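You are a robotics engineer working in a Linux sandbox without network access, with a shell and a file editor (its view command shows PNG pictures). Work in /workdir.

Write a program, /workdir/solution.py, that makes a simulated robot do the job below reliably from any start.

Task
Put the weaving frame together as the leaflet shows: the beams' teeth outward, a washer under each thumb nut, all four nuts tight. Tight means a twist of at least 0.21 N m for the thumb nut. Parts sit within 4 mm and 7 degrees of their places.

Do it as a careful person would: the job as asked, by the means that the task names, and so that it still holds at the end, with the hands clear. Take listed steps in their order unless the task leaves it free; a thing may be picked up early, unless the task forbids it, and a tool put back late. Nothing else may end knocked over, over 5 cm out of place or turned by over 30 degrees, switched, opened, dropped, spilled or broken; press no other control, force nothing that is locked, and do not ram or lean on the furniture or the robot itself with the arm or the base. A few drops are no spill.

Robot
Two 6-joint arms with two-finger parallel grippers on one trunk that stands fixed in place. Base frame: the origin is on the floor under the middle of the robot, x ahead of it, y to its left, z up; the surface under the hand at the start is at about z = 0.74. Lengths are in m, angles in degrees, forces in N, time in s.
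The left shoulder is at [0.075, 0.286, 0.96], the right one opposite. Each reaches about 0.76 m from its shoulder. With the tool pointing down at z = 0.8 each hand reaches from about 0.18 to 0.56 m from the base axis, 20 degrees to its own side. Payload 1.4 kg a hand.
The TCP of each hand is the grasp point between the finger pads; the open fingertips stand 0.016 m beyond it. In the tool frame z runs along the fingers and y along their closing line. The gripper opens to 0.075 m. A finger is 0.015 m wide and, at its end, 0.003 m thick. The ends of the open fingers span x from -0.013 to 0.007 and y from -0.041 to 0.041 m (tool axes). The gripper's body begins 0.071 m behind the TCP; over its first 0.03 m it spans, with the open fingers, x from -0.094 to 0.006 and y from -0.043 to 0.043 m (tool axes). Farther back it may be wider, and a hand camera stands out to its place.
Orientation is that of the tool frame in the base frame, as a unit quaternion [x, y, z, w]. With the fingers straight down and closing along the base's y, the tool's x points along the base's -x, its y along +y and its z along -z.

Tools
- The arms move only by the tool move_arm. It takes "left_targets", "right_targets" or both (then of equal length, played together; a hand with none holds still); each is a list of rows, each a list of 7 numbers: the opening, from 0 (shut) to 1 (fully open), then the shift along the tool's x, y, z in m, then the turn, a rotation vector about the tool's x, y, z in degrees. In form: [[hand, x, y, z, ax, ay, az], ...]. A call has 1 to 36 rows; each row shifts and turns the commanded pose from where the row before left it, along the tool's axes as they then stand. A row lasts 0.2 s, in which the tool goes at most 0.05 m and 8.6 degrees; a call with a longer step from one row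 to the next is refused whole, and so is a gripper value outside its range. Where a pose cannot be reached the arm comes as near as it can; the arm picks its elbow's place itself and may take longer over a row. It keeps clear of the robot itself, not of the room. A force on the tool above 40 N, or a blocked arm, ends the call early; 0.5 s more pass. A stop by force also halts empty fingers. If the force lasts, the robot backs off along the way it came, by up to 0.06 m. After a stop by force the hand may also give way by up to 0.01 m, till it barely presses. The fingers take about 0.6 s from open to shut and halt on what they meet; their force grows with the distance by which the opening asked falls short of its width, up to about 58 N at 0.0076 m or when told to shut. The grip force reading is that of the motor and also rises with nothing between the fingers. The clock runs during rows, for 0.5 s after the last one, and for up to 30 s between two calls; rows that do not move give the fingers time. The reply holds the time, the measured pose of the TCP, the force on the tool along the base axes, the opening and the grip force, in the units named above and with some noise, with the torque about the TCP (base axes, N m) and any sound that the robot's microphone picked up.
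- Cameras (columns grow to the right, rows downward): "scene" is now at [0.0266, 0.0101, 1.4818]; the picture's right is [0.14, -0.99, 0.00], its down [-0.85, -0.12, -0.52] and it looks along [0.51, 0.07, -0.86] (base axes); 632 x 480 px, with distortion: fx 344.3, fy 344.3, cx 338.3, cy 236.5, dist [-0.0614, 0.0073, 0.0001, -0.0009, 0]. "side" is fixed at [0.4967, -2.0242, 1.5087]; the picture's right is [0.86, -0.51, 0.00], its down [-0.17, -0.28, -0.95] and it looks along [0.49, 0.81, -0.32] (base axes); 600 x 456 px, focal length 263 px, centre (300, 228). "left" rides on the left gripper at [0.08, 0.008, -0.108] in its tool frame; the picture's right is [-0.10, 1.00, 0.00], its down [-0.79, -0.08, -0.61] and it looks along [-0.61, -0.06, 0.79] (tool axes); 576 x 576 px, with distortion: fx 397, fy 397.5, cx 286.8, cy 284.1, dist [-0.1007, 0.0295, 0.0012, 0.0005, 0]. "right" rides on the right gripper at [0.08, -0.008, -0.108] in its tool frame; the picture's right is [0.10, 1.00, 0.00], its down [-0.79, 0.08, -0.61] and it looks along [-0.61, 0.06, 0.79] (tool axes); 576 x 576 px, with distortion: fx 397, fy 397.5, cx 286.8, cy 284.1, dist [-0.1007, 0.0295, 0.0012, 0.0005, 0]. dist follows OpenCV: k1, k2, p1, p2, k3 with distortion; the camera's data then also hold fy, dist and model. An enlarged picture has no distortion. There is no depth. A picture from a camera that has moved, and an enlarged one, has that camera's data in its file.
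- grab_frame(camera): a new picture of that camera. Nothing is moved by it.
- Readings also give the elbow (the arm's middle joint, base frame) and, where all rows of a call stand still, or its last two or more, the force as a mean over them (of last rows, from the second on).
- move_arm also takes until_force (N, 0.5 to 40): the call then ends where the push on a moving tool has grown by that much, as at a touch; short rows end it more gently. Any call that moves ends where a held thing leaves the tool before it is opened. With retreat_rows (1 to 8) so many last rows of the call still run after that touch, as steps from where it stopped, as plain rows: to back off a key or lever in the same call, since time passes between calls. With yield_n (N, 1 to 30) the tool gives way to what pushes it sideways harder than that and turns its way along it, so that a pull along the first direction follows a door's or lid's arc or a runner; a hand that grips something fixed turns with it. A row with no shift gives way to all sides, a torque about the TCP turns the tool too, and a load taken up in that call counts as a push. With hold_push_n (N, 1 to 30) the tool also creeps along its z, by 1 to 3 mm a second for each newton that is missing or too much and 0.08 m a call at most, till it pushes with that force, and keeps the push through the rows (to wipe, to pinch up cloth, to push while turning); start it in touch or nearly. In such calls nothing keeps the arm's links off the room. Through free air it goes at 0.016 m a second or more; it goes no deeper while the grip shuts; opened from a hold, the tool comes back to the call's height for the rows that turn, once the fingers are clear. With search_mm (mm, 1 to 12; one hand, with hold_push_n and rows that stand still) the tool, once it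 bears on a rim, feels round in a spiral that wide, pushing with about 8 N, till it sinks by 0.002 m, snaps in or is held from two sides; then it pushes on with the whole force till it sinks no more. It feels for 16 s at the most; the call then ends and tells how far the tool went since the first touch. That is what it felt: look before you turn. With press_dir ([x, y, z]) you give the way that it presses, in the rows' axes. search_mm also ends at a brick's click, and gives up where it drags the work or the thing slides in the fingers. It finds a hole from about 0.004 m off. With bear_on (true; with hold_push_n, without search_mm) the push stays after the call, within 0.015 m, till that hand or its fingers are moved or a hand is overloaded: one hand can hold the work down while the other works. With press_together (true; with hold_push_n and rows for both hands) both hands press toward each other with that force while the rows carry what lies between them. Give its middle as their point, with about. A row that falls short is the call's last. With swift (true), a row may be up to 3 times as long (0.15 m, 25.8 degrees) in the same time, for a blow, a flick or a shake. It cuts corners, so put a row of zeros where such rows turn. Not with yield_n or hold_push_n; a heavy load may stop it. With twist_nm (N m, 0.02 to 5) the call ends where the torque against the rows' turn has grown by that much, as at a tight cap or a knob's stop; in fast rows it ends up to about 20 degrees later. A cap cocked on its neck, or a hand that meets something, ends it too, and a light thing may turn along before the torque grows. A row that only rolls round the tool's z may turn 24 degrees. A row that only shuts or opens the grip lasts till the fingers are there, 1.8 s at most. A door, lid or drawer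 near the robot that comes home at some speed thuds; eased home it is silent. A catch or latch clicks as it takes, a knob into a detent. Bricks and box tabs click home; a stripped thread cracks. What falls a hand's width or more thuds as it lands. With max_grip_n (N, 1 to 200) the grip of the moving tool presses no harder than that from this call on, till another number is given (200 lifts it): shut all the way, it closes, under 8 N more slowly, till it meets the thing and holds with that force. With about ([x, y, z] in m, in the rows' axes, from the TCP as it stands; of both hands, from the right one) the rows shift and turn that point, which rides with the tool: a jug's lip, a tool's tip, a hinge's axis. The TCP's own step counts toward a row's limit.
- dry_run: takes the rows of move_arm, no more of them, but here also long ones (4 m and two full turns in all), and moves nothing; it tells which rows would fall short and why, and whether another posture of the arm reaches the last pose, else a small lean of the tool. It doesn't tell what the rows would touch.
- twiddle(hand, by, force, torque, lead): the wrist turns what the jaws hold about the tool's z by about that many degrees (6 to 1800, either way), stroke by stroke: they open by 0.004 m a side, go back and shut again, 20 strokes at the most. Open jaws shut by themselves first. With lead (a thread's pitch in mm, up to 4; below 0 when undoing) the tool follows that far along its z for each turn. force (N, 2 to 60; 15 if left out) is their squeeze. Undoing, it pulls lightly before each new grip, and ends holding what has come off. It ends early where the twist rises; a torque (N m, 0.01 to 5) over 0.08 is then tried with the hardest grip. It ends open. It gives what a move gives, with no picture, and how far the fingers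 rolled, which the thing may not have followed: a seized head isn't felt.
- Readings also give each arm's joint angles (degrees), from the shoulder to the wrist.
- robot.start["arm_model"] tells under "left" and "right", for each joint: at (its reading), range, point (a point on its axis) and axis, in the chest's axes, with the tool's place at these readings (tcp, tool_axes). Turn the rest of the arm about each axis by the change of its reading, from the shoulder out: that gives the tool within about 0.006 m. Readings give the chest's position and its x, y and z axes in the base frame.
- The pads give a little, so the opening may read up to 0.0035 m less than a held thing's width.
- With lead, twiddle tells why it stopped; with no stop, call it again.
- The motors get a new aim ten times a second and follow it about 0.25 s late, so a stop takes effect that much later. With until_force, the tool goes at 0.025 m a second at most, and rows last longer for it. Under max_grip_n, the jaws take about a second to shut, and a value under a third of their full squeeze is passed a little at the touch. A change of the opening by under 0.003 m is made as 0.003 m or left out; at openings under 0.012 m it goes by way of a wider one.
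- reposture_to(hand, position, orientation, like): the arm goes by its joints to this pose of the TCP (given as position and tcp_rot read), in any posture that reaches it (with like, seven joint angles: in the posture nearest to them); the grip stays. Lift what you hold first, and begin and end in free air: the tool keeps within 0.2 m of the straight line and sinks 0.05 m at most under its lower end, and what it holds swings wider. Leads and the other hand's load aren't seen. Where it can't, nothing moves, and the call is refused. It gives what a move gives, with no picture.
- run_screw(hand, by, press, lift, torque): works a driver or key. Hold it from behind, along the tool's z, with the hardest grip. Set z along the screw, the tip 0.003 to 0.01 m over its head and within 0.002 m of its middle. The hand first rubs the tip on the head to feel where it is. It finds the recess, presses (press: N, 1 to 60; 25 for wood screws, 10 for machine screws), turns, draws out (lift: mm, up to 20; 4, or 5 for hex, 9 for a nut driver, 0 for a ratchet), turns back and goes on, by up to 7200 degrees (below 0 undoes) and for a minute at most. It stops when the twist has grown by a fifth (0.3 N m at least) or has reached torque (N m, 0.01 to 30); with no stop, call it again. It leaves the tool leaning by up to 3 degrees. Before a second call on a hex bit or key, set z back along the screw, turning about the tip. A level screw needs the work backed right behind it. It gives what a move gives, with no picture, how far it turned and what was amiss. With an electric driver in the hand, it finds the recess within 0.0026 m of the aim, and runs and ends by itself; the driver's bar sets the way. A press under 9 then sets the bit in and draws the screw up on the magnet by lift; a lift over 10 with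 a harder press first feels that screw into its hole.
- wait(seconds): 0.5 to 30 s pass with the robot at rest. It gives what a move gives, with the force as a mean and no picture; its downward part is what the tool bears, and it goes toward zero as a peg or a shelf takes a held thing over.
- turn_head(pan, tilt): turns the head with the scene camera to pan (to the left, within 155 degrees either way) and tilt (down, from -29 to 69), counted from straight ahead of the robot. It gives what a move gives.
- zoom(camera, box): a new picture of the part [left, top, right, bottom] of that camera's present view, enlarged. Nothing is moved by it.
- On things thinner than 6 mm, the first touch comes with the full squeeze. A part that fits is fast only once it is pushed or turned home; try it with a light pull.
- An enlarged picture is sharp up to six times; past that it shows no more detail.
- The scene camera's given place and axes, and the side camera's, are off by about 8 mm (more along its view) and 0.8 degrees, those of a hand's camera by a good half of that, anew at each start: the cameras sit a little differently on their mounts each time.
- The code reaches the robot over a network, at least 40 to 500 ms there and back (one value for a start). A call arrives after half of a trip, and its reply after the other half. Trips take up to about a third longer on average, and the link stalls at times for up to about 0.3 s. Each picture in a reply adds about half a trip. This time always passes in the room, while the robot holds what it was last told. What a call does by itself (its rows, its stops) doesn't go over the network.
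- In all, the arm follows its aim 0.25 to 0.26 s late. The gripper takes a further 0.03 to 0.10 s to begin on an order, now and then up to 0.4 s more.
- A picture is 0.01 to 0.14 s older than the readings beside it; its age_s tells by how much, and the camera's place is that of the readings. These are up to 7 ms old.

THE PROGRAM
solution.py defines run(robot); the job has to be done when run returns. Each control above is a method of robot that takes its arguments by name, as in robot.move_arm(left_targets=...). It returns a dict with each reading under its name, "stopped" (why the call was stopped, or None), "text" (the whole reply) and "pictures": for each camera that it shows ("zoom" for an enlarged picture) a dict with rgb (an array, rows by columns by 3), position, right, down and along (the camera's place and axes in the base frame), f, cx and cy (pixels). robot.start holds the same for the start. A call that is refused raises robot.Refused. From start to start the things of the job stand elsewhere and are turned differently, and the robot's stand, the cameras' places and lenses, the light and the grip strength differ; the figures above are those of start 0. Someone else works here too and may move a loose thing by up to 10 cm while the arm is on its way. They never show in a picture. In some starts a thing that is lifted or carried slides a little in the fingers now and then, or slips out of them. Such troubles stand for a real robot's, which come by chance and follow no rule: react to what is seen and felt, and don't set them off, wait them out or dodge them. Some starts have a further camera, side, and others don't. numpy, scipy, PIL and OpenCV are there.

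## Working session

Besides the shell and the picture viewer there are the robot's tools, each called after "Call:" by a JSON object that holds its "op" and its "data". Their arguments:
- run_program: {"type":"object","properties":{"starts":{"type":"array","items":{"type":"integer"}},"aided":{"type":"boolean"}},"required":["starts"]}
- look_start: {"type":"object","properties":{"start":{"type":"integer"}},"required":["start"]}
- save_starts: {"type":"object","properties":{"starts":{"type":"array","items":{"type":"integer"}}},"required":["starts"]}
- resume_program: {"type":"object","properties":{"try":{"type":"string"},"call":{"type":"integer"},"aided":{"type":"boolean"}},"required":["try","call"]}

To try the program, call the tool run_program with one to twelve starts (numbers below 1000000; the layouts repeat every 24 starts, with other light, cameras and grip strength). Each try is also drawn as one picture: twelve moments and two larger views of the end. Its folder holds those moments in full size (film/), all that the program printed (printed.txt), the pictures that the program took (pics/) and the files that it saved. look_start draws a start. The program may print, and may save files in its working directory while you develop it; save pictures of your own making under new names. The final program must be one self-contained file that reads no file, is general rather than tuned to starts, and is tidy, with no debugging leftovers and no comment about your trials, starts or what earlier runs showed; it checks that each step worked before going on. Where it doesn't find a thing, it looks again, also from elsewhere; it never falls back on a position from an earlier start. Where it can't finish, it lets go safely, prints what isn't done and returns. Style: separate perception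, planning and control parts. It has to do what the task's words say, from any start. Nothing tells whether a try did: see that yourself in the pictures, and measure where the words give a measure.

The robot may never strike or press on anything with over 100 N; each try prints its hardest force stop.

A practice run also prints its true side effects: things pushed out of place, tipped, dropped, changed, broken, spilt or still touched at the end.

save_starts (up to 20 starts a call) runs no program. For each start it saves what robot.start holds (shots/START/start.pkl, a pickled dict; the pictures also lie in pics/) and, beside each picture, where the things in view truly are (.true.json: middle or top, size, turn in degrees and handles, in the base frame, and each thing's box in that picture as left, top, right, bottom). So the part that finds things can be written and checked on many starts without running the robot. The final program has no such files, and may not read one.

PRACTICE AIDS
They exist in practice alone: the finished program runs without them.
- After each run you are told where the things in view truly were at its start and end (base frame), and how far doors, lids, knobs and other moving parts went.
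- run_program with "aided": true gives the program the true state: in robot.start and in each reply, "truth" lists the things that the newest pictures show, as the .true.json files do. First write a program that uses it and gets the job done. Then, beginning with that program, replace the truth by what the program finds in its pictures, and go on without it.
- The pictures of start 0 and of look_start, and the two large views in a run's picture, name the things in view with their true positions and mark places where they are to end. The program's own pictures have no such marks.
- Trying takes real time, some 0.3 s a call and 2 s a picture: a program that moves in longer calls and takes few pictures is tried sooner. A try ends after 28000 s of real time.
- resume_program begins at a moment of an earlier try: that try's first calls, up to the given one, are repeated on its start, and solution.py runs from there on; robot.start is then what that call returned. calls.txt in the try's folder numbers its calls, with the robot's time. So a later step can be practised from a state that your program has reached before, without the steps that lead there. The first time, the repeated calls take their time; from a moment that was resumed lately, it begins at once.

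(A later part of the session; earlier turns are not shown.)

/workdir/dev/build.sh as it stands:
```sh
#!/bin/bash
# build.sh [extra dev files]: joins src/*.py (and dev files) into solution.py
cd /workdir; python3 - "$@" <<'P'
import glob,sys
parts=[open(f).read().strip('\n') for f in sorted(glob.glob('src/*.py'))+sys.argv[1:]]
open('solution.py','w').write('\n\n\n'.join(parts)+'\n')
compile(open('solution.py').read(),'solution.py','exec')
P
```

View /workdir/runs/040_start111/film.png

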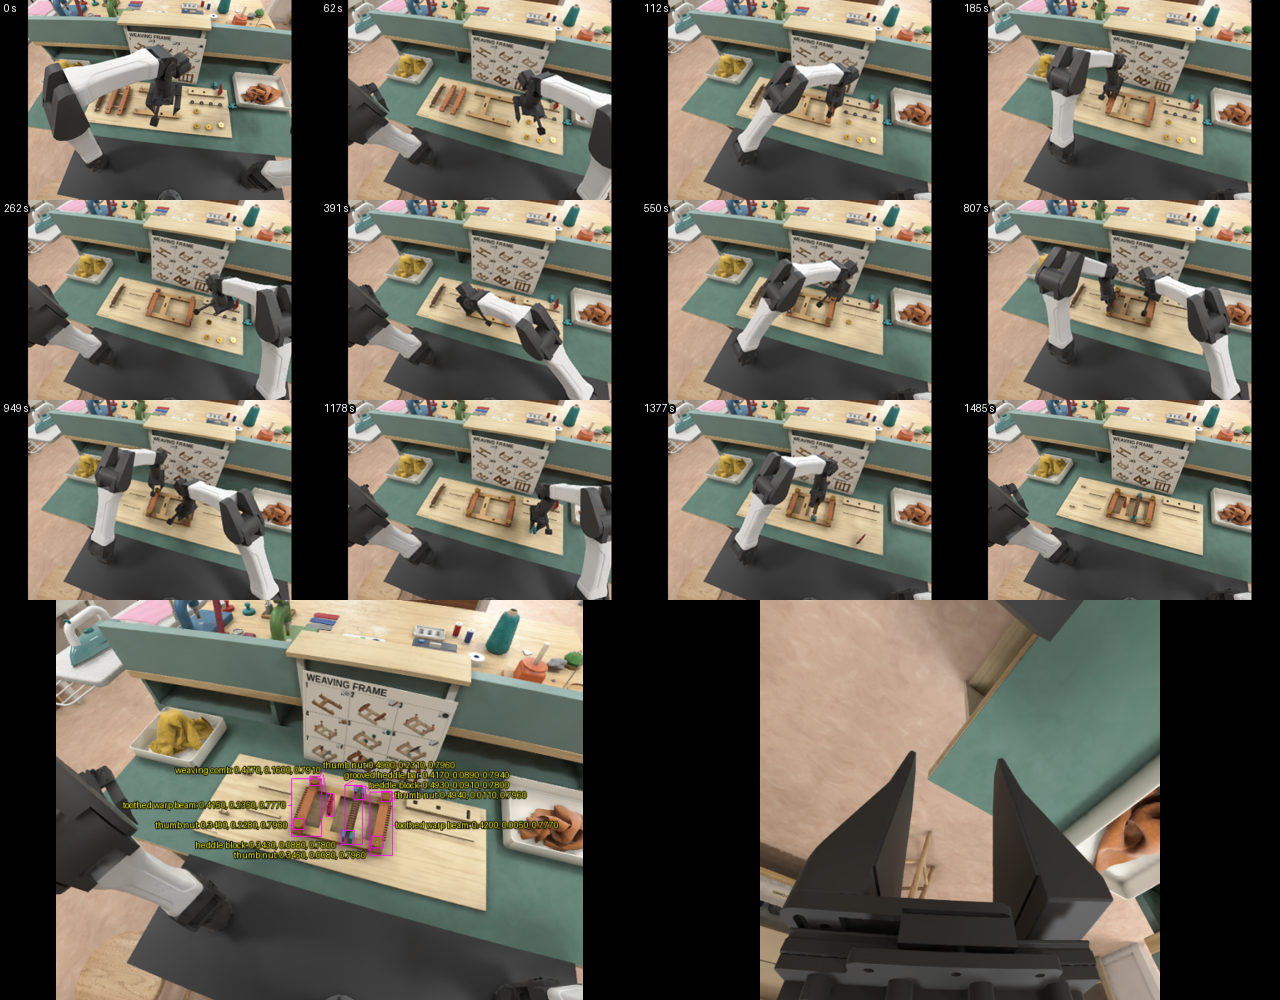

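```bash
cd /workdir && dev/build.sh && wc -l solution.py && awk 'length>120' solution.py | wc -l && sed -n 1,470p solution.py
```

```text
2566 solution.py
0
"""Puts the weaving frame together: beams, washers, thumb nuts, heddle blocks, heddle bar, comb.

Perception fits the edges of the kit's shapes to the pictures. That gives the parts' poses, and where the hands
truly are. Planning chooses arms, grasps, stopovers and paths on a height map. Control carries the moves out and
checks each by eye or by feel. After a setback the job goes on from a fresh look over the bench.
"""
import contextlib
import functools
import itertools
import math

import cv2
import numpy as np
from scipy.ndimage import minimum_filter
from scipy.spatial import ConvexHull
from scipy.spatial.transform import Rotation


# ======================================================================================
# Geometry
# ======================================================================================
MM = 0.001
EX, EY, EZ = np.eye(3)


def unit(v):
    v = np.asarray(v, float)
    return v / np.maximum(np.linalg.norm(v, axis=-1, keepdims=True), 1e-12)


def rot(vector):
    """Rotation matrix of a rotation vector (radians)."""
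    return cv2.Rodrigues(np.asarray(vector, float))[0]


def rot_vector(R):
    return Rotation.from_matrix(R).as_rotvec()


def frame(position=(0, 0, 0), R=None):
    T = np.eye(4)
    T[:3, 3] = position
    if R is not None:
        T[:3, :3] = R
    return T


def turn(axis, degrees):
    return frame(R=rot(unit(axis) * math.radians(degrees)))


def inverse(T):
    return frame(-T[:3, :3].T @ T[:3, 3], T[:3, :3].T)


def apply(T, points):
    return np.asarray(points, float) @ T[:3, :3].T + T[:3, 3]


def placed(poses, points):
    """Points (m, 3) of a frame, for each of its poses (n, 4, 4)."""
    return points @ poses[:, :3, :3].transpose(0, 2, 1) + poses[:, None, :3, 3]


def shifted(T, shift):
    return frame(T[:3, 3] + shift, T[:3, :3])


def turned_about(T, point, vector):
    """The pose T turned about a point by a rotation vector, both given in T's parent frame."""
    R = rot(vector)
    return frame(point + R @ (T[:3, 3] - point), R @ T[:3, :3])


def nudged(T, step):
    """The pose T after a step: shift, then turn about its own origin, in the parent's axes."""
    return frame(T[:3, 3] + step[:3], rot(step[3:]) @ T[:3, :3])


def step_between(A, B):
    """The step that takes pose A to pose B."""
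    return np.r_[B[:3, 3] - A[:3, 3], rot_vector(B[:3, :3] @ A[:3, :3].T)]


def gap(A, B):
    """Distance (m) and angle (degrees) between two poses."""
    step = step_between(A, B)
    return np.linalg.norm(step[:3]), math.degrees(np.linalg.norm(step[3:]))


def between(A, B, share):
    return nudged(A, step_between(A, B) * share)


def angle_between(u, v):
    return math.degrees(math.acos(np.clip(unit(u) @ unit(v), -1, 1)))


def aligning(u, v):
    """Rotation vector of the shortest turn that takes direction u to direction v."""
    axis = np.cross(unit(u), unit(v))
    return unit(axis) * math.atan2(np.linalg.norm(axis), unit(u) @ unit(v))


def heading(v):
    return math.degrees(math.atan2(v[1], v[0]))


def wrapped(degrees, period=360.0):
    return (degrees + period / 2) % period - period / 2


def skew(v):
    return np.array([[0, -v[2], v[1]], [v[2], 0, -v[0]], [-v[1], v[0], 0]])


def rectangle(x0, x1, y0, y1):
    return np.array([[x0, y0], [x1, y0], [x1, y1], [x0, y1]], float)


def polygon(radius, corners, centre=(0, 0), phase=0.0):
    a = (np.arange(corners) + phase) * 2 * math.pi / corners
    return np.c_[np.cos(a), np.sin(a)] * radius + centre


class Solid:
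    """A convex body, as its corners and the planes (normal, offset) that bound it."""

    def __init__(self, corners):
        self.corners = np.asarray(corners, float)
        planes = ConvexHull(self.corners).equations
        self.planes = planes[np.unique(np.round(planes, 6), axis=0, return_index=True)[1]]
        self.centre = (self.corners.min(0) + self.corners.max(0)) / 2
        self.radius = np.linalg.norm(self.corners - self.centre, axis=1).max()

    def distance(self, points):
        """Lower bound of each point's distance from the solid; negative inside."""
        return (points @ self.planes[:, :3].T + self.planes[:, 3]).max(1)

    def blocks(self, points, eye, grow):
        """Which lines of sight from the points to the eye pass through the solid."""
        at_point = points @ self.planes[:, :3].T + self.planes[:, 3] - grow
        at_eye = self.planes[:, :3] @ eye + self.planes[:, 3] - grow
        fall = at_point - at_eye
        cross = at_point / np.where(np.abs(fall) < 1e-12, 1e-12, fall)
        enter = np.where(fall >= 0, cross, 0).max(1)
        leave = np.where(fall < 0, cross, 1).min(1)
        return np.maximum(enter, 0) < np.minimum(leave, 1)


class Shape:
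    """A rigid shape: edges to be matched in pictures, and convex solids that hide and collide.

    Its builders take millimetres. An edge has two ends, the normals of its two faces, a weight,
    and a kind: a CREASE shows with either face, a ROUND one only on the outline.
    """
    CREASE, ROUND = 0, 1

    def __init__(self):
        self.solids, self._edges, self._teeth = [], [], []

    def edge(self, a, b, first, second, kind=CREASE, weight=1.0):
        if weight > 0:
            self._edges.append(np.r_[np.asarray(a) * MM, np.asarray(b) * MM, first, second, kind, weight])

    def solid(self, corners):
        self.solids.append(Solid(np.asarray(corners, float) * MM))

    def prism(self, outline, z0, z1, axes=np.eye(3), kind=CREASE, weights=(1, 1, 1), solid=True, ends=CREASE):
        """An outline (anticlockwise) drawn out along z; weights are for its foot, side and top edges."""
        low = np.c_[outline, np.full(len(outline), z0)] @ axes.T
        high = np.c_[outline, np.full(len(outline), z1)] @ axes.T
        up = axes[:, 2]
        sides = unit(np.cross(np.roll(low, -1, 0) - low, up))
        for i in range(len(outline)):
            j = (i + 1) % len(outline)
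            self.edge(low[i], low[j], sides[i], -up, ends, weights[0])
            self.edge(low[i], high[i], sides[i], sides[i - 1], kind, weights[1])
            self.edge(high[i], high[j], sides[i], up, ends, weights[2])
        if solid:
            self.solid(np.r_[low, high])

    def box(self, x0, x1, y0, y1, z0, z1, weights=(1, 1, 1)):
        self.prism(rectangle(x0, x1, y0, y1), z0, z1, weights=weights)

    def cylinder(self, radius, z0, z1, centre=(0, 0), axes=np.eye(3), weights=(1, 1, 1), ends=CREASE):
        self.prism(polygon(radius, 36, centre), z0, z1, axes, self.ROUND, weights, False, ends)
        outline = polygon(radius, 12, centre)
        self.solid(np.r_[np.c_[outline, np.full(12, z0)], np.c_[outline, np.full(12, z1)]] @ axes.T)

    def teeth(self, middles, half_width, *extent, weights):
        """A row of boxes along x. One is easily taken for another, so they only count in a close fit."""
        first = len(self._edges)
        for x in middles:
            self.box(x - half_width, x + half_width, *extent, weights)
        self._teeth += range(first, len(self._edges))

    def rim(self, outline, z, facing=1, weight=1.0):
        """The rim of a hole in a face that looks up or down."""
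        points = np.c_[outline, np.full(len(outline), z)]
        for a, b in zip(points, np.roll(points, -1, 0)):
            self.edge(a, b, EZ * facing, EZ * facing, weight=weight)

    def finished(self):
        table = np.array(self._edges).reshape(-1, 14)
        self.a, self.b, self.first, self.second = (table[:, i:i + 3] for i in (0, 3, 6, 9))
        self.round, self.weight = table[:, 12] == self.ROUND, table[:, 13]
        self.distinct = ~np.isin(np.arange(len(table)), self._teeth)
        self.corners = np.concatenate([s.corners for s in self.solids])
        self.centre = (self.corners.min(0) + self.corners.max(0)) / 2
        self.radius = np.linalg.norm(self.corners - self.centre, axis=1).max()
        return self

    def distance(self, points):
        return np.min([s.distance(points) for s in self.solids], axis=0)


# ======================================================================================
# The kit and the gripper: shapes, places in the finished frame, and ways to hold each part
# ======================================================================================
ALONG_X = np.array([[0, 0, 1.0], [1, 0, 0], [0, 1, 0]])   # an outline in (y, z), drawn out along x
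DOWN = np.diag([-1.0, 1.0, -1.0])                         # fingers down, camera toward the robot
BOARD_HALF = np.array([0.1545, 0.4191])
BOARD_THICKNESS = 0.009
FINGER_END = np.array([[6.5, -16], [6, 16], [-4, 16], [-36, -16]])   # its inner face, tool x and z, mm


def at(x=0.0, y=0.0, z=0.0, yaw=0.0):
    """A pose from millimetres and degrees."""
    return frame(np.array([x, y, z]) * MM) @ turn(EZ, yaw)


def board_shape():
    s = Shape()
    s.box(-154.5, 154.5, -419.1, 419.1, -9, 0, (0.3, 0.3, 1))
    s.box(88, 132, -395, -175, 0, 16, (0.3, 1, 1))
    for y in (-200, -270):
        s.rim(rectangle(103.4, 116.6, y - 6.6, y + 6.6), 16)
    s.box(31, 39, -382, -182.5, 0, 7.8, (0.3, 1, 1))
    for side in (-1, 1):
        s.box(side * 45 - 5, side * 45 + 5, 180, 297, 0, 10, (0.3, 1, 1))
        for y in (205, 275):
            s.box(side * 90 - 4, side * 90 + 4, y - 4, y + 4, 0, 10, (0, 0, 0))
        s.box(side * 78 - 4, side * 78 + 4, 334.5, 365.5, 0, 11, (0.3, 0.5, 0.5))
        for y in (336.7, 355.6):
            s.box(side * 78 - 4, side * 78 + 4, y, y + 7.7, 11, 19, (0, 0.5, 0.5))
    return s


def base_shape():
    s = Shape()
    half = [[-88, -130], [-62, -130], [-62, 24], [62, 24], [62, -130], [88, -130]]
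    rest = [[88, 130], [62, 130], [62, 56], [-62, 56], [-62, 130], [-88, 130]]
    s.prism(np.array(half + rest, float), 0, 20, weights=(0.3, 1, 1), solid=False)
    s.box(-88, 88, 24, 56, 0, 20, (0, 0, 0))
    s.rim(rectangle(-15.6, 15.6, 35.5, 44.5), 20)
    for x in (-75, 75):
        s.box(x - 13, x + 13, -130, 130, 0, 20, (0, 0, 0))
        s.rim(rectangle(x - 6.45, x + 6.45, -36.45, -23.55), 20)
        for y in (-110, 110):
            s.cylinder(3, 20, 53, (x, y), weights=(0, 1, 0.3))
    return s


def beam_shape():
    s = Shape()
    s.box(-97.8, 97.8, -12.9, 12.9, 0, 16, (0.5, 1, 1))
    for x in (-75, 75):
        s.rim(polygon(3.65, 24, (x, 0)), 16, weight=2)
    s.teeth(range(-56, 57, 8), 1.9, -22.8, -12, 8.4, 16, weights=(0.3, 0.3, 0.5))
    return s


def washer_shape():
    s = Shape()
    s.cylinder(11, -2, 2, weights=(0.7, 1, 1))
    s.rim(polygon(3.6, 24), 2)
    s.rim(polygon(3.6, 24), -2, facing=-1)
    return s


def nut_shape():
    s = Shape()
    s.prism(polygon(15, 12), 5, 14, weights=(0.7, 0.3, 1))
    s.cylinder(8, 0, 5, weights=(0.5, 0.3, 0))
    s.rim(polygon(3.2, 24), 14, weight=2)
    s.rim(polygon(3.2, 24), 0, facing=-1, weight=2)
    return s


def block_shape():
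    s = Shape()
    outline = [[-15, 12], [15, 12], [15, 46], [5.75, 46], [5.75, 32], [-5.75, 32], [-5.75, 46], [-15, 46]]
    s.prism(np.array(outline, float), -10, 10, ALONG_X, solid=False)
    s.box(-10, 10, -15, 15, 12, 32, (0, 0, 0))
    s.box(-10, 10, -15, -5.75, 12, 46, (0, 0, 0))
    s.box(-10, 10, 5.75, 15, 12, 46, (0, 0, 0))
    s.box(-5.9, 5.9, -5.9, 5.9, 0, 13, (0.3, 1, 0))
    return s


def bar_shape():
    s = Shape()
    s.cylinder(10.7, -63, 63, axes=ALONG_X, weights=(1, 0.6, 1), ends=s.ROUND)   # its grooves look like creases
    s.cylinder(5, -94, 94, axes=ALONG_X, weights=(2, 0.6, 2))
    return s


def comb_shape():
    s = Shape()
    s.box(-13, 13, -2, 2, 0, 2, (0, 0, 0))
    s.box(-15, 15, -3.8, 3.8, 1.8, 42, (1, 1, 0))
    s.box(-25.5, 25.5, -3.8, 3.8, 41, 51)
    s.teeth(range(-16, 17, 8), 1.65, -2.8, 2.8, 50, 74, weights=(0, 0.5, 0.5))
    for x in (-24, 24):
        s.box(x - 1.65, x + 1.65, -2.8, 2.8, 50, 74, (0, 0.5, 0.5))
    return s


@functools.lru_cache(maxsize=None)
def gripper_shape(opening_mm):
    """The hand in the tool frame: the ends of both fingers first, then the rest."""
    s = Shape()
    inner = opening_mm / 2
    sections = [(16, -4, 6, 2.6), (-16, -36, 6.5, 6.5), (-60, -88, 7, 20)]   # z, x from, x to, thickness
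    for pair in (sections[:2], sections[1:]):
        for side in (-1, 1):
            s.solid([[x, side * (inner + y), z] for z, *xs, thick in pair for x in xs for y in (0, thick)])
    reach = max(inner + 22, 50)
    s.box(-95, 9, -reach, reach, -110, -60, (0, 0, 0))
    s.cylinder(40, -205, -110, (-44, 0), weights=(0, 0, 0))
    return s.finished()


def pinch(point, width, tilts, closing=EY, pad=None, bite=None, cost=0.0):
    """Grasps (tool pose in the part's frame, width, cost) about a point of the part, tilted about the closing line.

    The point comes to a given spot of the pads, or to their middle at `bite` above their lowest corner.
    """
    grasps = []
    for tilt in tilts:
        lean = turn(EY, -tilt)
        spot = pad
        if bite is not None:
            outline = apply(lean, np.insert(FINGER_END, 1, 0, axis=1))[:, [0, 2]]
            level = outline[:, 1].max() - bite
            cuts = [a + (b - a) * (level - a[1]) / (b[1] - a[1]) for a, b in zip(outline, np.roll(outline, -1, 0))
                    if (a[1] > level) != (b[1] > level)]
            spot = apply(inverse(lean), np.insert(np.mean(cuts, 0), 1, 0))[[0, 2]]
        axes = frame(np.array(point) * MM, np.c_[np.cross(closing, -EZ), closing, -EZ])
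        grasps.append((axes @ lean @ at(-spot[0], 0, -spot[1]), width * MM, cost))
    return grasps


def touches(tilts):
    """Tool poses in which the shut fingers' lowest point is at the origin."""
    return np.array([pose for pose, _, _ in pinch((0, 0, 0), 0, tilts, bite=0.1)])


class Kind:
    """What all parts of one sort have in common.

    Colours are ranges of log(red/green), log(blue/green) and log(green), with the board's colour as white:
    its own colour first, then what it looks like with a sheen.
    """

    def __init__(self, name, shape, colours=(), spins=(np.eye(4),), rests=(np.eye(4),), grasps=(), holders=(),
                 places=(), entries=(0,), thread=0, drop=0, axis=None, keys=((0, 0, 0),), contrast=0.6):
        self.name, self.shape = name, shape.finished()
        self.colours = np.array(colours, float).reshape(-1, 3, 2)
        self.contrast = contrast       # the share of its edges that a picture usually shows
        self.spins = np.array(spins)   # turns that leave it looking the same
        self.axis = axis               # of a round part
        self.rests = rests             # how it can lie on a flat top at z = 0
        self.holders = holders         # where the board has a seat for it, in the board's frame
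        self.places = places           # where it belongs, in the base's frame
        self.entries = np.array(entries) * MM   # how far above its place it meets a stud, a step or a socket
        self.thread = thread * MM               # how far it has to be screwed down
        self.drop = drop * MM                   # from how high it may be let go, if the fingertips reach under it
        self.keys = np.array(keys) * MM         # its points that have to meet the studs or sockets
        self.grasps, self.widths, self.costs = (np.array([grasp[i] for grasp in grasps]) for i in range(3))

    def nearest(self, pose, like, flats=False):
        """Of the poses that look the same as `pose`, the one nearest to `like`; a nut's flats count if asked for."""
        if self.axis is not None and not flats:
            axis, other = pose[:3, :3] @ self.axis, like[:3, :3] @ self.axis
            if axis @ other < 0 and (self.spins[:, :3, :3] @ self.axis @ self.axis).min() < 0:
                axis = -axis
            return frame(pose[:3, 3], rot(aligning(other, axis)) @ like[:3, :3])
        poses = pose @ self.spins
        return poses[np.einsum("nij,ij->n", poses[:, :3, :3], like[:3, :3]).argmax()]

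    def headings(self, rest, step):
        """The headings, a step apart, at which it looks different when it lies in some way."""
        if self.axis is not None and abs(rest[2, :3] @ self.axis) > 0.5:
            return np.arange(0, 360 / len(self.spins), step)
        return np.arange(0, 180 if len(self.spins) > 1 and abs(rest[2, 2]) > 0.5 else 360, step)


def about(axis, step):
    return [turn(axis, angle) for angle in range(0, 360, step)]


LEANS = (-20, -10, 0, 10, 20, 28, 35, 42, 48)
ALL_ROUND = [lean + quarter * 90 for quarter in range(-2, 2) for lean in (0, 12, 24, 35, 45, 55, 66, 78)]
FLAT = turn(EZ, 15)[:3, 1]   # the normal of one of a nut's flats
NUT_OVER = at(z=14) @ turn(EX, 180)
STUDS = [(75, 110), (75, -110), (-75, 110), (-75, -110)]
BOARD = Kind("board", board_shape())
BASE = Kind("base", base_shape(), [0.04, 0.22, -0.32, -0.05, -1.2, 0.1], holders=[at(10)], contrast=0.82)
BEAM = Kind("beam", beam_shape(), [0.24, 0.65, -0.6, -0.04, -1.9, 0],
            holders=[at(0, 205, 10), at(0, 275, 10)], places=[at(0, -110, 20), at(0, 110, 20, 180)],
            contrast=0.85, entries=(34, 16), keys=[(75, 0, 0), (-75, 0, 0)],
            grasps=[g for side in (1, -1) for g in pinch((0, -5, 10), 35.7, LEANS, EY * side, bite=8)])
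WASHER = Kind("washer", washer_shape(), [-0.2, 0.05, 0.1, 0.36, -2.2, -0.5] + [-0.4, 0.3, -0.1, 0.6, -4, -1.6],
              [a @ b for b in about(EX, 180) for a in about(EZ, 15)], axis=EZ, rests=[at(z=2)],
              holders=[at(35, y, 9.8) for y in (-200, -255, -310, -365)], places=[at(x, y, 38) for x, y in STUDS],
              contrast=0.82, entries=(18,), drop=8,
              grasps=pinch((0, 0, 0), 22, LEANS[1:-2], bite=3.5) + pinch((0, 0, 1), 22, LEANS[1:-2], bite=2.3, cost=0.8)
              + pinch((0, 0, 0), 22, (-55, -45, 45, 55), bite=3.5, cost=3))
NUT = Kind("nut", nut_shape(),
           [-0.2, 0.35, -1.6, -0.34, -1.6, 0.6] + [-0.3, 0, -0.5, -0.14, 0, 0.6] + [-0.3, -0.06, 0.16, 0.4, 0, 0.6],
           about(EZ, 30), axis=EZ, rests=[at(), at(z=14.5) @ turn(EY, 90) @ turn(EZ, 15), NUT_OVER],
           places=[at(x, y, 40) for x, y in STUDS], entries=(14,), thread=6,
           grasps=pinch((0, 0, 9.5), 29, LEANS, FLAT, bite=6.5)
           + pinch((0, 0, 9.5), 29, LEANS[2:], FLAT, bite=4.5, cost=2)
           + pinch((0, 0, 9.5), 30, LEANS[2:], bite=5, cost=3)
           + pinch((0, 0, 9.5), 29, (-90, -66, -55, -45, -35, 55, 66, 90), FLAT, pad=(1, 12), cost=2)
           + [(NUT_OVER @ pose, *rest) for pose, *rest in pinch((0, 0, 7), 29, (0, 20, 35, 45, 50), FLAT, bite=5.5)])
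BLOCK = Kind("block", block_shape(),
             [-2, -0.48, 0, 0.4, -2, 0.3] + [-0.6, -0.28, 0.18, 0.35, -0.25, 0.3], about(EZ, 180),
             rests=[at(), at(z=10) @ turn(EY, 90), at(z=15) @ turn(EX, 90), at(z=46) @ turn(EX, 180)],
             holders=[at(110, -200, 4), at(110, -270, 4)], places=[at(75, -30, 8), at(-75, -30, 8)], entries=(12,),
             grasps=pinch((0, 0, 28), 30, ALL_ROUND, pad=(1, 10)) + pinch((0, 0, 26), 20, ALL_ROUND, EX, pad=(1, 10))
             + pinch((0, 0, 28), 30, ALL_ROUND, pad=(1, 18.5), cost=1)
             + pinch((0, 0, 24), 20, [tilt for tilt in ALL_ROUND if abs(tilt) > 40], EX, pad=(1, 21), cost=1))
BAR = Kind("bar", bar_shape(), [0.13, 0.5, -0.3, 0.1, -2.3, -0.45],
           [a @ b for a in about(EX, 15) for b in about(EZ, 180)], axis=EX, rests=[at(z=11)],
           holders=[at(0, 350, 16)], places=[at(0, -30, 45)], entries=(14,), keys=[(75, 0, 0), (-75, 0, 0)],
           grasps=pinch((0, 0, 0), 22, LEANS, bite=7))
COMB = Kind("comb", comb_shape(), [0.5, 2, -0.1, 0.4, -2.6, -0.3], about(EZ, 180),
            rests=[at(), at(z=3.7) @ turn(EX, 90)], holders=[at(110, -360, 3)], places=[at(0, 40, 5)],
            entries=(15,), keys=[(15, 0, 0), (-15, 0, 0)],
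            grasps=pinch((0, 0, 46), 7.4, LEANS, pad=(0, 8), cost=1) + [
                g for pad in ((1, 10), (4, 14.2), (-2.5, 14.2))
                for g in pinch((0, 0, 46), 51, ALL_ROUND[5:-4], EX, pad=pad)])
STEPS = (BEAM, WASHER, NUT, BLOCK, BAR, COMB)   # in the leaflet's order


# ======================================================================================
# What is known of the bench: bodies and the height of everything
# ======================================================================================
BOARD_TOP = 0.749
BENCH_TOP = BOARD_TOP - BOARD_THICKNESS


def spread_of(shift_mm, turn_degrees):
    """The covariance of a pose from standard deviations, one for all axes or one for each."""
    return np.diag(np.r_[np.broadcast_to(shift_mm, 3) * MM, np.radians(np.broadcast_to(turn_degrees, 3))] ** 2)


def lying_spread(shift_mm, yaw_degrees):
    """The covariance of a pose that is known to lie flat at a known height."""
    return spread_of((shift_mm, shift_mm, 0.05), (0.03, 0.03, yaw_degrees))


class Body:
    """One real thing. It lies loose, or a carrier (an arm, the base) has it at a pose in its own frame."""

    def __init__(self, kind, pose, level=True):
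```

```bash
cd /workdir && cat src/25_world.py src/50_planning.py | head -420
```

```text
# ======================================================================================
# What is known of the bench: bodies and the height of everything
# ======================================================================================
BOARD_TOP = 0.749
BENCH_TOP = BOARD_TOP - BOARD_THICKNESS


def spread_of(shift_mm, turn_degrees):
    """The covariance of a pose from standard deviations, one for all axes or one for each."""
    return np.diag(np.r_[np.broadcast_to(shift_mm, 3) * MM, np.radians(np.broadcast_to(turn_degrees, 3))] ** 2)


def lying_spread(shift_mm, yaw_degrees):
    """The covariance of a pose that is known to lie flat at a known height."""
    return spread_of((shift_mm, shift_mm, 0.05), (0.03, 0.03, yaw_degrees))


class Body:
    """One real thing. It lies loose, or a carrier (an arm, the base) has it at a pose in its own frame."""

    def __init__(self, kind, pose, level=True):
        self.kind, self.carrier, self.local, self.level = kind, None, pose, level
        self.spread = lying_spread(1, 1.5) if level else spread_of(1.5, 4)
        self.place = None   # which of its kind's places it fills
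        self.tight = False

    @property
    def pose(self):
        return self.local if self.carrier is None else self.carrier.pose @ self.local

    @property
    def middle(self):
        return apply(self.pose, self.kind.shape.centre)

    def put(self, pose, carrier=None):
        self.carrier, self.local = carrier, pose if carrier is None else inverse(carrier.pose) @ pose

    def set_loose(self):
        self.put(self.pose)
        self.place, self.tight = None, False


class Terrain:
    """A map of the heights over the bench."""
    CELL = 1.5 * MM
    CORNER, SIZE = np.array([-0.05, -0.95]), (800, 1300)

    def __init__(self, heights=None):
        self.heights = np.full(self.SIZE, BENCH_TOP, np.float32) if heights is None else heights

    @classmethod
    def columns(cls, shape, T):
        """For each solid of a shape: the cells that it covers, and its lowest and highest points there."""
        for solid in shape.solids:
            corners = (apply(T, solid.corners)[:, :2] - cls.CORNER) / cls.CELL
            low, high = np.maximum(corners.min(0), 0), np.minimum(corners.max(0) + 1, cls.SIZE)
            cells = np.mgrid[int(low[0]):max(int(high[0]), 0), int(low[1]):max(int(high[1]), 0)].reshape(2, -1).T
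            normals = solid.planes[:, :3] @ T[:3, :3].T
            rise = np.where(np.abs(normals[:, 2]) < 1e-6, 1e-6, normals[:, 2])
            z = (normals @ T[:3, 3] - solid.planes[:, 3] - (cells * cls.CELL + cls.CORNER) @ normals[:, :2].T) / rise
            bottom, top = z[:, rise < 0].max(1), z[:, rise > 0].min(1)
            yield cells[bottom < top], bottom[bottom < top], top[bottom < top]

    @classmethod
    def underside(cls, shape, T):
        return np.concatenate([np.c_[cells * cls.CELL + cls.CORNER, low] for cells, low, _ in cls.columns(shape, T)])

    def with_bodies(self, bodies):
        heights = self.heights.copy()
        for body in bodies:
            for cells, _, top in self.columns(body.kind.shape, body.pose):
                heights[tuple(cells.T)] = np.maximum(heights[tuple(cells.T)], top)
        return Terrain(heights)

    def grown(self, margin):
        """The map with everything wider by a margin, or narrower if that is negative."""
        size = 2 * int(round(abs(margin) / self.CELL)) + 1
        kernel = cv2.getStructuringElement(cv2.MORPH_ELLIPSE, (size, size))
        return Terrain((cv2.dilate if margin > 0 else cv2.erode)(self.heights, kernel))

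    def height(self, points):
        cells = np.round((points[..., :2] - self.CORNER) / self.CELL).astype(int)
        return self.heights[np.clip(cells[..., 0], 0, self.SIZE[0] - 1), np.clip(cells[..., 1], 0, self.SIZE[1] - 1)]

    def clearance(self, points):
        """How far the lowest of some points (..., n, 3) stays above the map."""
        return (points[..., 2] - self.height(points)).min(-1)


class Scene:
    """The board, the base and the parts as last seen, and what else stands on the bench."""

    def __init__(self):
        self.board = self.base = None
        self.parts = []
        self.surroundings = Terrain()
        self.doubted = []   # sightings that have come to nothing: (kind, middle)

    def loose(self, kind=None):
        return [p for p in self.parts if p.carrier is None and kind in (None, p.kind)]

    def seated(self, kind=None):
        return [p for p in self.parts if p.place is not None and kind in (None, p.kind)]

    def vacant(self, kind):
        return [i for i in range(len(kind.places)) if all(p.place != i for p in self.seated(kind))]

    def place_pose(self, kind, place):
        return self.base.pose @ kind.places[place]

    def missing(self, kind):
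        return len(kind.places) - sum(part.kind is kind for part in self.parts)

    def doubt(self, part):
        self.doubted.append((part.kind, part.middle))

    def seat(self, part):
        """Counts a part as seated if it is seen to sit in a vacant place; returns whether it does."""
        kind = part.kind
        for place in self.vacant(kind):
            sideways, heights, angle = offset_from(kind, part.pose, self.place_pose(kind, place))
            upright = angle < max(5, math.degrees(2.5 * MM / kind.shape.radius))
            if upright and sideways < 3.5 * MM and -6 * MM < heights.min() and heights.max() < kind.thread + 2.5 * MM:
                seen = inverse(self.base.pose) @ kind.nearest(part.pose, self.place_pose(kind, place))
                height = kind.places[place][2, 3] + np.clip(heights.max(), 0, kind.thread)
                flats = inverse(self.base.pose) @ part.pose if kind is NUT else seen
                part.carrier, part.local = self.base, at(*seen[:2, 3] / MM, height / MM, heading(flats[:3, 0]))
                part.place, part.level = place, False
                return True
        return False

    def terrain(self, without=()):
        bodies = [self.board, self.base] + self.loose() + self.seated()
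        return self.surroundings.with_bodies([b for b in bodies if b is not None and b not in without])


def offset_from(kind, pose, goal):
    """How far a part is from a goal: its key points' largest distance sideways, their heights, its angle."""
    goal = kind.nearest(goal, pose)
    apart = apply(pose, kind.keys) - apply(goal, kind.keys)
    return np.linalg.norm(apart[:, :2], axis=1).max(), apart[:, 2], gap(pose, goal)[1]
# ======================================================================================
# Planning: grasps, stopovers for regrasping, and paths
# ======================================================================================
SPARE = 5 * MM   # between each open finger and a part


@functools.lru_cache(maxsize=None)
def hand_points(opening_mm):
    """Points all over the hand, in the tool frame: those of the fingers' ends, and the rest."""
    def cover(solid, spacing):
        spans = zip(solid.corners.min(0), solid.corners.max(0))
        axes = [np.linspace(a, b, int((b - a) / spacing) + 2) for a, b in spans]
        grid = np.stack(np.meshgrid(*axes), -1).reshape(-1, 3)
        return grid[np.abs(solid.distance(grid) + spacing / 2) <= spacing / 2 + 1e-6]

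    solids = gripper_shape(opening_mm).solids
    ends = [(a + (b - a) * share) for solid in solids[:2] for tip, neck in [solid.corners.reshape(2, 4, 3)]
            for side in (0, 1) for across in np.linspace(0, 1, 5) for share in (0, 0.08, 0.17, 0.28, 0.42, 0.6, 0.8)
            for a, b in [[face[side] + (face[side + 2] - face[side]) * across for face in (tip, neck)]]]
    camera = [(82 + x, y, -113 + z) for x in (-15, 0, 15) for y in (-22, 0, 22) for z in (-15, 0, 15)]
    camera += [(x, 0, -108) for x in range(10, 70, 10)]
    rest = [cover(solid, 0.009) for solid in solids[2:4]] + [cover(solid, 0.018) for solid in solids[4:]]
    return np.array(ends), np.concatenate(rest + [s.corners for s in solids[2:]] + [np.array(camera) * MM])


def way_out(tool):
    """The direction in which a hand leaves a grasp: upward, between its fingers."""
    return unit(EZ - tool[:3, 1] * tool[2, 1])


class Move:
    """One carry: an arm takes a part with a grasp, to one of its places or else to a stopover."""

    def __init__(self, cost, arm, part, grasp, spin, place=None, stopover=None):
        self.cost, self.arm, self.part, self.place, self.stopover = cost, arm, part, place, stopover
        self.grasp, self.width = part.kind.spins[spin] @ part.kind.grasps[grasp], part.kind.widths[grasp]


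class Slide:
    """One straight slide of a part over the top, with the fingertips hooked behind it; `hook` is in its frame."""
    OPENING = 12 * MM

    def __init__(self, arm, part, hook, shift):
        self.arm, self.part, self.hook, self.shift = arm, part, hook, shift


def cost_of(move):
    return np.inf if move is None else move.cost


class Planner:
    """Plans for one part, among everything else on the bench."""
    REGRASP = 6.0   # the cost of a stopover

    def __init__(self, scene, arms, part, ignoring=(), adding=()):
        self.scene, self.arms, self.part, self.kind = scene, arms, part, part.kind
        self.others = [other for other in scene.loose() if other is not part and other not in ignoring]
        self.terrain = scene.terrain([part, *ignoring]).with_bodies(adding)
        self.tight, self.roomy, self.wide = (self.terrain.grown(m * MM) for m in (1.5, 4.5, 7.5))

    def costs(self, arm, tools, widths):
        """What each tool pose costs an arm: infinite if it is out of reach or the hand would hit something."""
        widths = np.broadcast_to(widths, len(tools))
        lean = np.degrees(np.arccos(np.clip(-tools[:, 2, 2], -1, 1)))
        slant = np.degrees(np.arcsin(np.minimum(np.abs(tools[:, 2, 1]), 1)))
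        costs = np.where((lean < 57) & (slant < 36), (lean / 28) ** 2 + (slant / 16) ** 2, np.inf)
        live = np.flatnonzero(np.isfinite(costs))
        above = tools[live]
        above[:, 2, 3] += 0.06
        margin = np.minimum(arm.calibration.margin(tools[live]), arm.calibration.margin(above) + 2)
        costs[live] += np.interp(margin, (2, 6, 16), (8, 2, 0), left=np.inf)
        for miss in arm.misses:
            alike = np.einsum("nij,ij->n", tools[:, :3, :3], miss[:3, :3]) > 2.98
            costs += 2.0 * (alike & (np.linalg.norm(tools[:, :3, 3] - miss[:3, 3], axis=1) < 0.06))
        for width in np.unique(widths):
            live = np.flatnonzero(np.isfinite(costs) & (widths == width))
            ends, rest = hand_points(round((width + 2 * SPARE) / MM))
            ends = placed(tools[live], np.r_[ends, hand_points(round(width / MM))[0]])
            fits = self.tight.clearance(ends) > 0.3 * MM
            costs[live] += np.where(fits, 1.5 * (self.roomy.clearance(ends) < 0.3 * MM), np.inf)
            live = live[fits]
            room = self.wide.clearance(placed(tools[live], rest))
            sight = placed(tools[live], np.linspace((0.015, 0, -0.008), arm.mount[:3, 3], 24))
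            costs[live] += np.where(room > 3 * MM, np.maximum(1 - room / 0.012, 0), np.inf)
            costs[live] += 2.0 * (self.terrain.clearance(sight) < 0)
        return costs

    def options(self, poses):
        """For the part at each pose: the cost of each grasp for each arm (pose, arm, grasp), and its best spin."""
        kind = self.kind
        tools = np.array(poses)[:, None, None] @ kind.spins[:, None] @ kind.grasps
        widths = np.broadcast_to(kind.widths, tools.shape[:3]).ravel()
        costs = np.stack([self.costs(arm, tools.reshape(-1, 4, 4), widths).reshape(tools.shape[:3])
                          for arm in self.arms], 1)
        return costs.min(2) + kind.costs, costs.argmin(2)

    def taking(self):
        """The cost of the best grasp of the part where it lies."""
        return self.options([self.part.pose])[0].min()

    def covered(self):
        """Whether something lies over the part."""
        inner = self.terrain.grown(-Terrain.CELL)
        return any((inner.heights[tuple(cells.T)] > top + 2 * MM).sum() > 3
                   for cells, _, top in Terrain.columns(self.kind.shape, self.part.pose)
                   if len(cells) and top.max() > self.part.middle[2])

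    def stopovers(self, near, count=9):
        """Poses in which the part can lie free on the board, near a point, and a cost for each."""
        heights = self.terrain.heights - BOARD_TOP
        free, inland = (cv2.distanceTransform(region.astype(np.uint8), cv2.DIST_L2, 3) * Terrain.CELL
                        for region in (heights < MM, np.abs(heights) < 0.3 * MM))
        cells = np.argwhere((inland > 0.02) & (free > 0.026))[::23]
        spots = cells * Terrain.CELL + Terrain.CORNER
        penalty = 2 * np.maximum(1 - np.minimum(free, inland + 0.015)[tuple(cells.T)] / 0.05, 0)
        penalty += 3 * np.linalg.norm(spots - near, axis=1)
        poses, costs = [], []
        for rest in self.kind.rests[:3]:
            for yaw in self.kind.headings(rest, 30):
                pose = self.scene.board.pose @ turn(EZ, yaw) @ rest
                pose = shifted(pose, np.r_[(0.4, 0) - apply(pose, self.kind.shape.centre)[:2], 0])
                under = Terrain.underside(self.kind.shape, pose)[:, :2] - (0.4, 0)
                under = spots[:, None] + under[np.linspace(0, len(under) - 1, 150).astype(int)]
                on_board = (self.terrain.height(under) > BOARD_TOP - MM).mean(1) > 0.9
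                left = np.flatnonzero(on_board & (self.wide.height(under).max(1) < BOARD_TOP + MM))
                for _ in range(count):
                    if len(left):
                        best = left[penalty[left].argmin()]
                        poses.append(shifted(pose, np.r_[spots[best] - (0.4, 0), 0]))
                        costs.append(penalty[best] + 1.0 * (rest is not self.kind.rests[0]))
                        left = left[np.linalg.norm(spots[left] - spots[best], axis=1) > 0.05]
        return poses, np.array(costs)

    def place_free(self, place):
        """Whether no loose part lies in the way of a place."""
        goal = self.scene.place_pose(self.kind, place)
        return Terrain().with_bodies(self.others).clearance(Terrain.underside(self.kind.shape, goal)) > 0

    def to_place(self, places):
        """The first move of the cheapest way to one of these places, or None."""
        places = [place for place in places if self.place_free(place)]
        if not places or self.covered():
            return None
        (start,), (spins,) = self.options([self.part.pose])
        raised = at(z=self.kind.drop / 3 / MM)
        goals = self.options([self.scene.place_pose(self.kind, place) @ raised for place in places])[0]

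        def move(totals, **where):
            index, arm, grasp = np.unravel_index(totals.argmin(), totals.shape)
            where = {name: choices[index] for name, choices in where.items()}
            return Move(totals.min(), self.arms[arm], self.part, grasp, spins[arm, grasp], **where)

        best = move(start + goals, place=places)
        if best.cost > self.REGRASP + 1 and np.isfinite(start).any():
            poses, extra = self.stopovers((self.scene.base.middle[0] - 0.08, 0.0))
            if poses:
                stops = self.options(poses)[0].astype(np.float32)
                onward = (stops + goals.min(0)).min((1, 2)) + extra + self.REGRASP
                second = (stops + onward[:, None, None]).min(0)
                onward = np.minimum(onward, (stops + second).min((1, 2)) + extra + self.REGRASP)
                best = min(best, move(start + stops + onward[:, None, None], stopover=poses), key=lambda m: m.cost)
        return best if np.isfinite(best.cost) else None

    def aside(self, spots):
        """The cheapest move that takes the part away from some spots and from the frame, or None."""
        poses, extra = self.stopovers(self.part.middle[:2] - (0.12, 0), 16)
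        if self.covered() or not poses:
            return None
        middles = placed(np.array(poses), self.kind.shape.centre[None])[:, 0]
        distances = np.linalg.norm(middles[:, None] - np.r_[spots, [self.part.middle]], axis=2).min(1)
        outside = (np.abs(apply(inverse(self.scene.base.pose), middles)[:, :2]) - (0.088, 0.13)).max(1)
        extra = extra + np.where(distances > 0.05, 0.3 / distances, np.inf) + 50 * np.maximum(0.07 - outside, 0)
        (start,), (spins,) = self.options([self.part.pose])
        totals = start + self.options(poses)[0] + extra[:, None, None]
        index, arm, grasp = np.unravel_index(totals.argmin(), totals.shape)
        move = Move(totals.min(), self.arms[arm], self.part, grasp, spins[arm, grasp], stopover=poses[index])
        return move if np.isfinite(move.cost) else None

    def sliding(self):
        """The first leg of a slide toward where the part can be taken, or None.

        A part swivels before the fingertips, so it may pass where it seems a little too wide.
        """
        part, cell = self.part, 0.01
        shifts = level_grid(np.eye(4), 20 * cell, 20 * cell, cell)
        swept = Terrain.underside(self.kind.shape, part.pose)[::5] + shifts[:, :, None]
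        drops = self.terrain.grown(-6 * MM).clearance(swept)
        effort = 0.25 + 1.0 * (self.terrain.clearance(swept) < -2 * MM) + 0.3 * (self.wide.clearance(swept) < -2 * MM)
        effort[(drops < -3 * MM) | (shifts[..., 0] + part.middle[0] < self.scene.board.pose[0, 3] - 0.13)] = np.inf
        taking, tried = np.full(effort.shape, np.inf), np.isfinite(effort) & (np.indices(effort.shape) % 2 == 0).all(0)
        ends = [shifted(part.pose, shift - EZ * max(drop, 0)) for shift, drop in zip(shifts[tried], drops[tried])]
        taking[tried] = 2 * self.options(ends)[0].min((1, 2)) if ends else np.inf
        if not part.level and not np.isfinite(taking).any():   # it may tip over on the way to any free spot
            taking[effort < 0.3] = 0
        left = taking
        for _ in range(50):
            left = np.minimum(taking, minimum_filter(left, 3) + effort)
        legs = []
        for end in np.argwhere(np.isfinite(left)):
            length = np.linalg.norm(end - 20)
            if 1.5 < length < 13:
                passed = np.round(np.linspace((20, 20), end, 2 * int(length))[2:]).astype(int)
                legs.append((left[tuple(end)] + 0.7 * length * effort[tuple(passed.T)].mean(), shifts[tuple(end)]))
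        best = (np.inf, None)
        for total, shift in sorted(legs, key=lambda leg: leg[0])[:0 if self.covered() else 120:3]:
            if total < best[0] - 3:
                tools, widths = self.hooks(unit(shift)), Slide.OPENING - 2 * SPARE
                for arm in self.arms:
                    costs = total + 3 * np.abs(tools[:, :3, 1] @ unit(shift)) + np.max(
                        [self.costs(arm, frame(shift * share) @ tools, widths) for share in (0, 0.33, 0.67, 1)], 0)
                    if costs.min() < best[0]:
                        best = (costs.min(), Slide(arm, part, inverse(part.pose) @ tools[costs.argmin()], shift))
        return best[1]

    def hooks(self, direction):
        """Tool poses with the fingertips just behind the part, for a slide in some direction."""
        part, ends = self.part, hand_points(round(Slide.OPENING / MM))[0]
        tools = np.concatenate([spin @ turn(EX, slant) @ touches(LEANS[2:])
                                for spin in about(EZ, 15) for slant in (-24, -12, 0, 12, 24)])
        height = 0.75 * part.middle[2] + 0.25 * apply(part.pose, self.kind.shape.corners)[:, 2].max()
        tools[:, :3, 3] += np.r_[part.middle[:2], height] - EZ * placed(tools, ends)[..., 2].min(1)[:, None]
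        outline, touching = Terrain().with_bodies([part]).grown(3 * MM), np.arange(len(tools))
        while len(touching := touching[outline.clearance(placed(tools[touching], ends)) < -0.1 * MM]):
            tools[touching, :3, 3] -= direction * 1.5 * MM
        return tools

    def setting_down(self, arm, goals, width):
        """For the part as it sits in a hand: the cheapest of the poses that look like one of the goals, or None."""
        poses = (np.array(goals)[:, None] @ self.kind.spins).reshape(-1, 4, 4)
        tools = poses @ inverse(arm.load.local)
        tools[:, 2, 3] += 1.5 * MM + self.kind.drop
        costs = self.costs(arm, tools, width)
        return poses[costs.argmin()] if np.isfinite(costs.min()) else None


def distances_from(scene, spots):
    """How near each loose part lies to the nearest of some points."""
    return {part: part.kind.shape.distance(apply(inverse(part.pose), spots)).min() for part in scene.loose()}


def next_move(scene, arms, kind):
    """The next carry toward filling a kind's places, if need be one that clears the way; None if there is none.

    Far places come first: a hand leans over the near ones to reach them.
    """
    places = scene.vacant(kind)
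    places = [place for place in places if kind.places[place][0, 3] > max(kind.places[p][0, 3] for p in places) - MM]

    def cheapest(parts, ignoring=()):
        moves = [Planner(scene, arms, part, ignoring).to_place(places) for part in parts]
        return min(filter(None, moves), key=cost_of, default=None)

    best = cheapest(scene.loose(kind))
    ideal = cheapest(scene.loose(kind), scene.loose()) if cost_of(best) > Planner.REGRASP else best
    if cost_of(ideal) + Planner.REGRASP >= cost_of(best):
        return best
    spots = np.array([ideal.part.middle] + [scene.place_pose(kind, place)[:3, 3] for place in places])
    distances = distances_from(scene, spots)
    near = [other for other in sorted(distances, key=distances.get) if distances[other] < 0.16]
    gains = {other: cost_of(cheapest([ideal.part], [other])) for other in near if other is not ideal.part}
    for other in sorted(gains, key=lambda other: round(min(gains[other], 99))):
        worthwhile = best is None or gains[other] + Planner.REGRASP < best.cost
        if worthwhile and (move := Planner(scene, arms, other).aside(spots)):
            return move
    return best


def fetching(scene, arms, kind):
    """A slide for a part that no hand can take where it lies: one of a kind, or one in the way of that; or None."""
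    spots = [part.middle for part in scene.loose(kind)] + [scene.place_pose(kind, i)[:3, 3] for i in scene.vacant(kind)]
    distances = distances_from(scene, np.array(spots))
    for part in sorted(distances, key=distances.get):
        planner = Planner(scene, arms, part)
        if distances[part] < 0.1 and planner.taking() == np.inf and (slide := planner.sliding()):
            return slide
    return None


def uncovering(scene, arms, kind):
```

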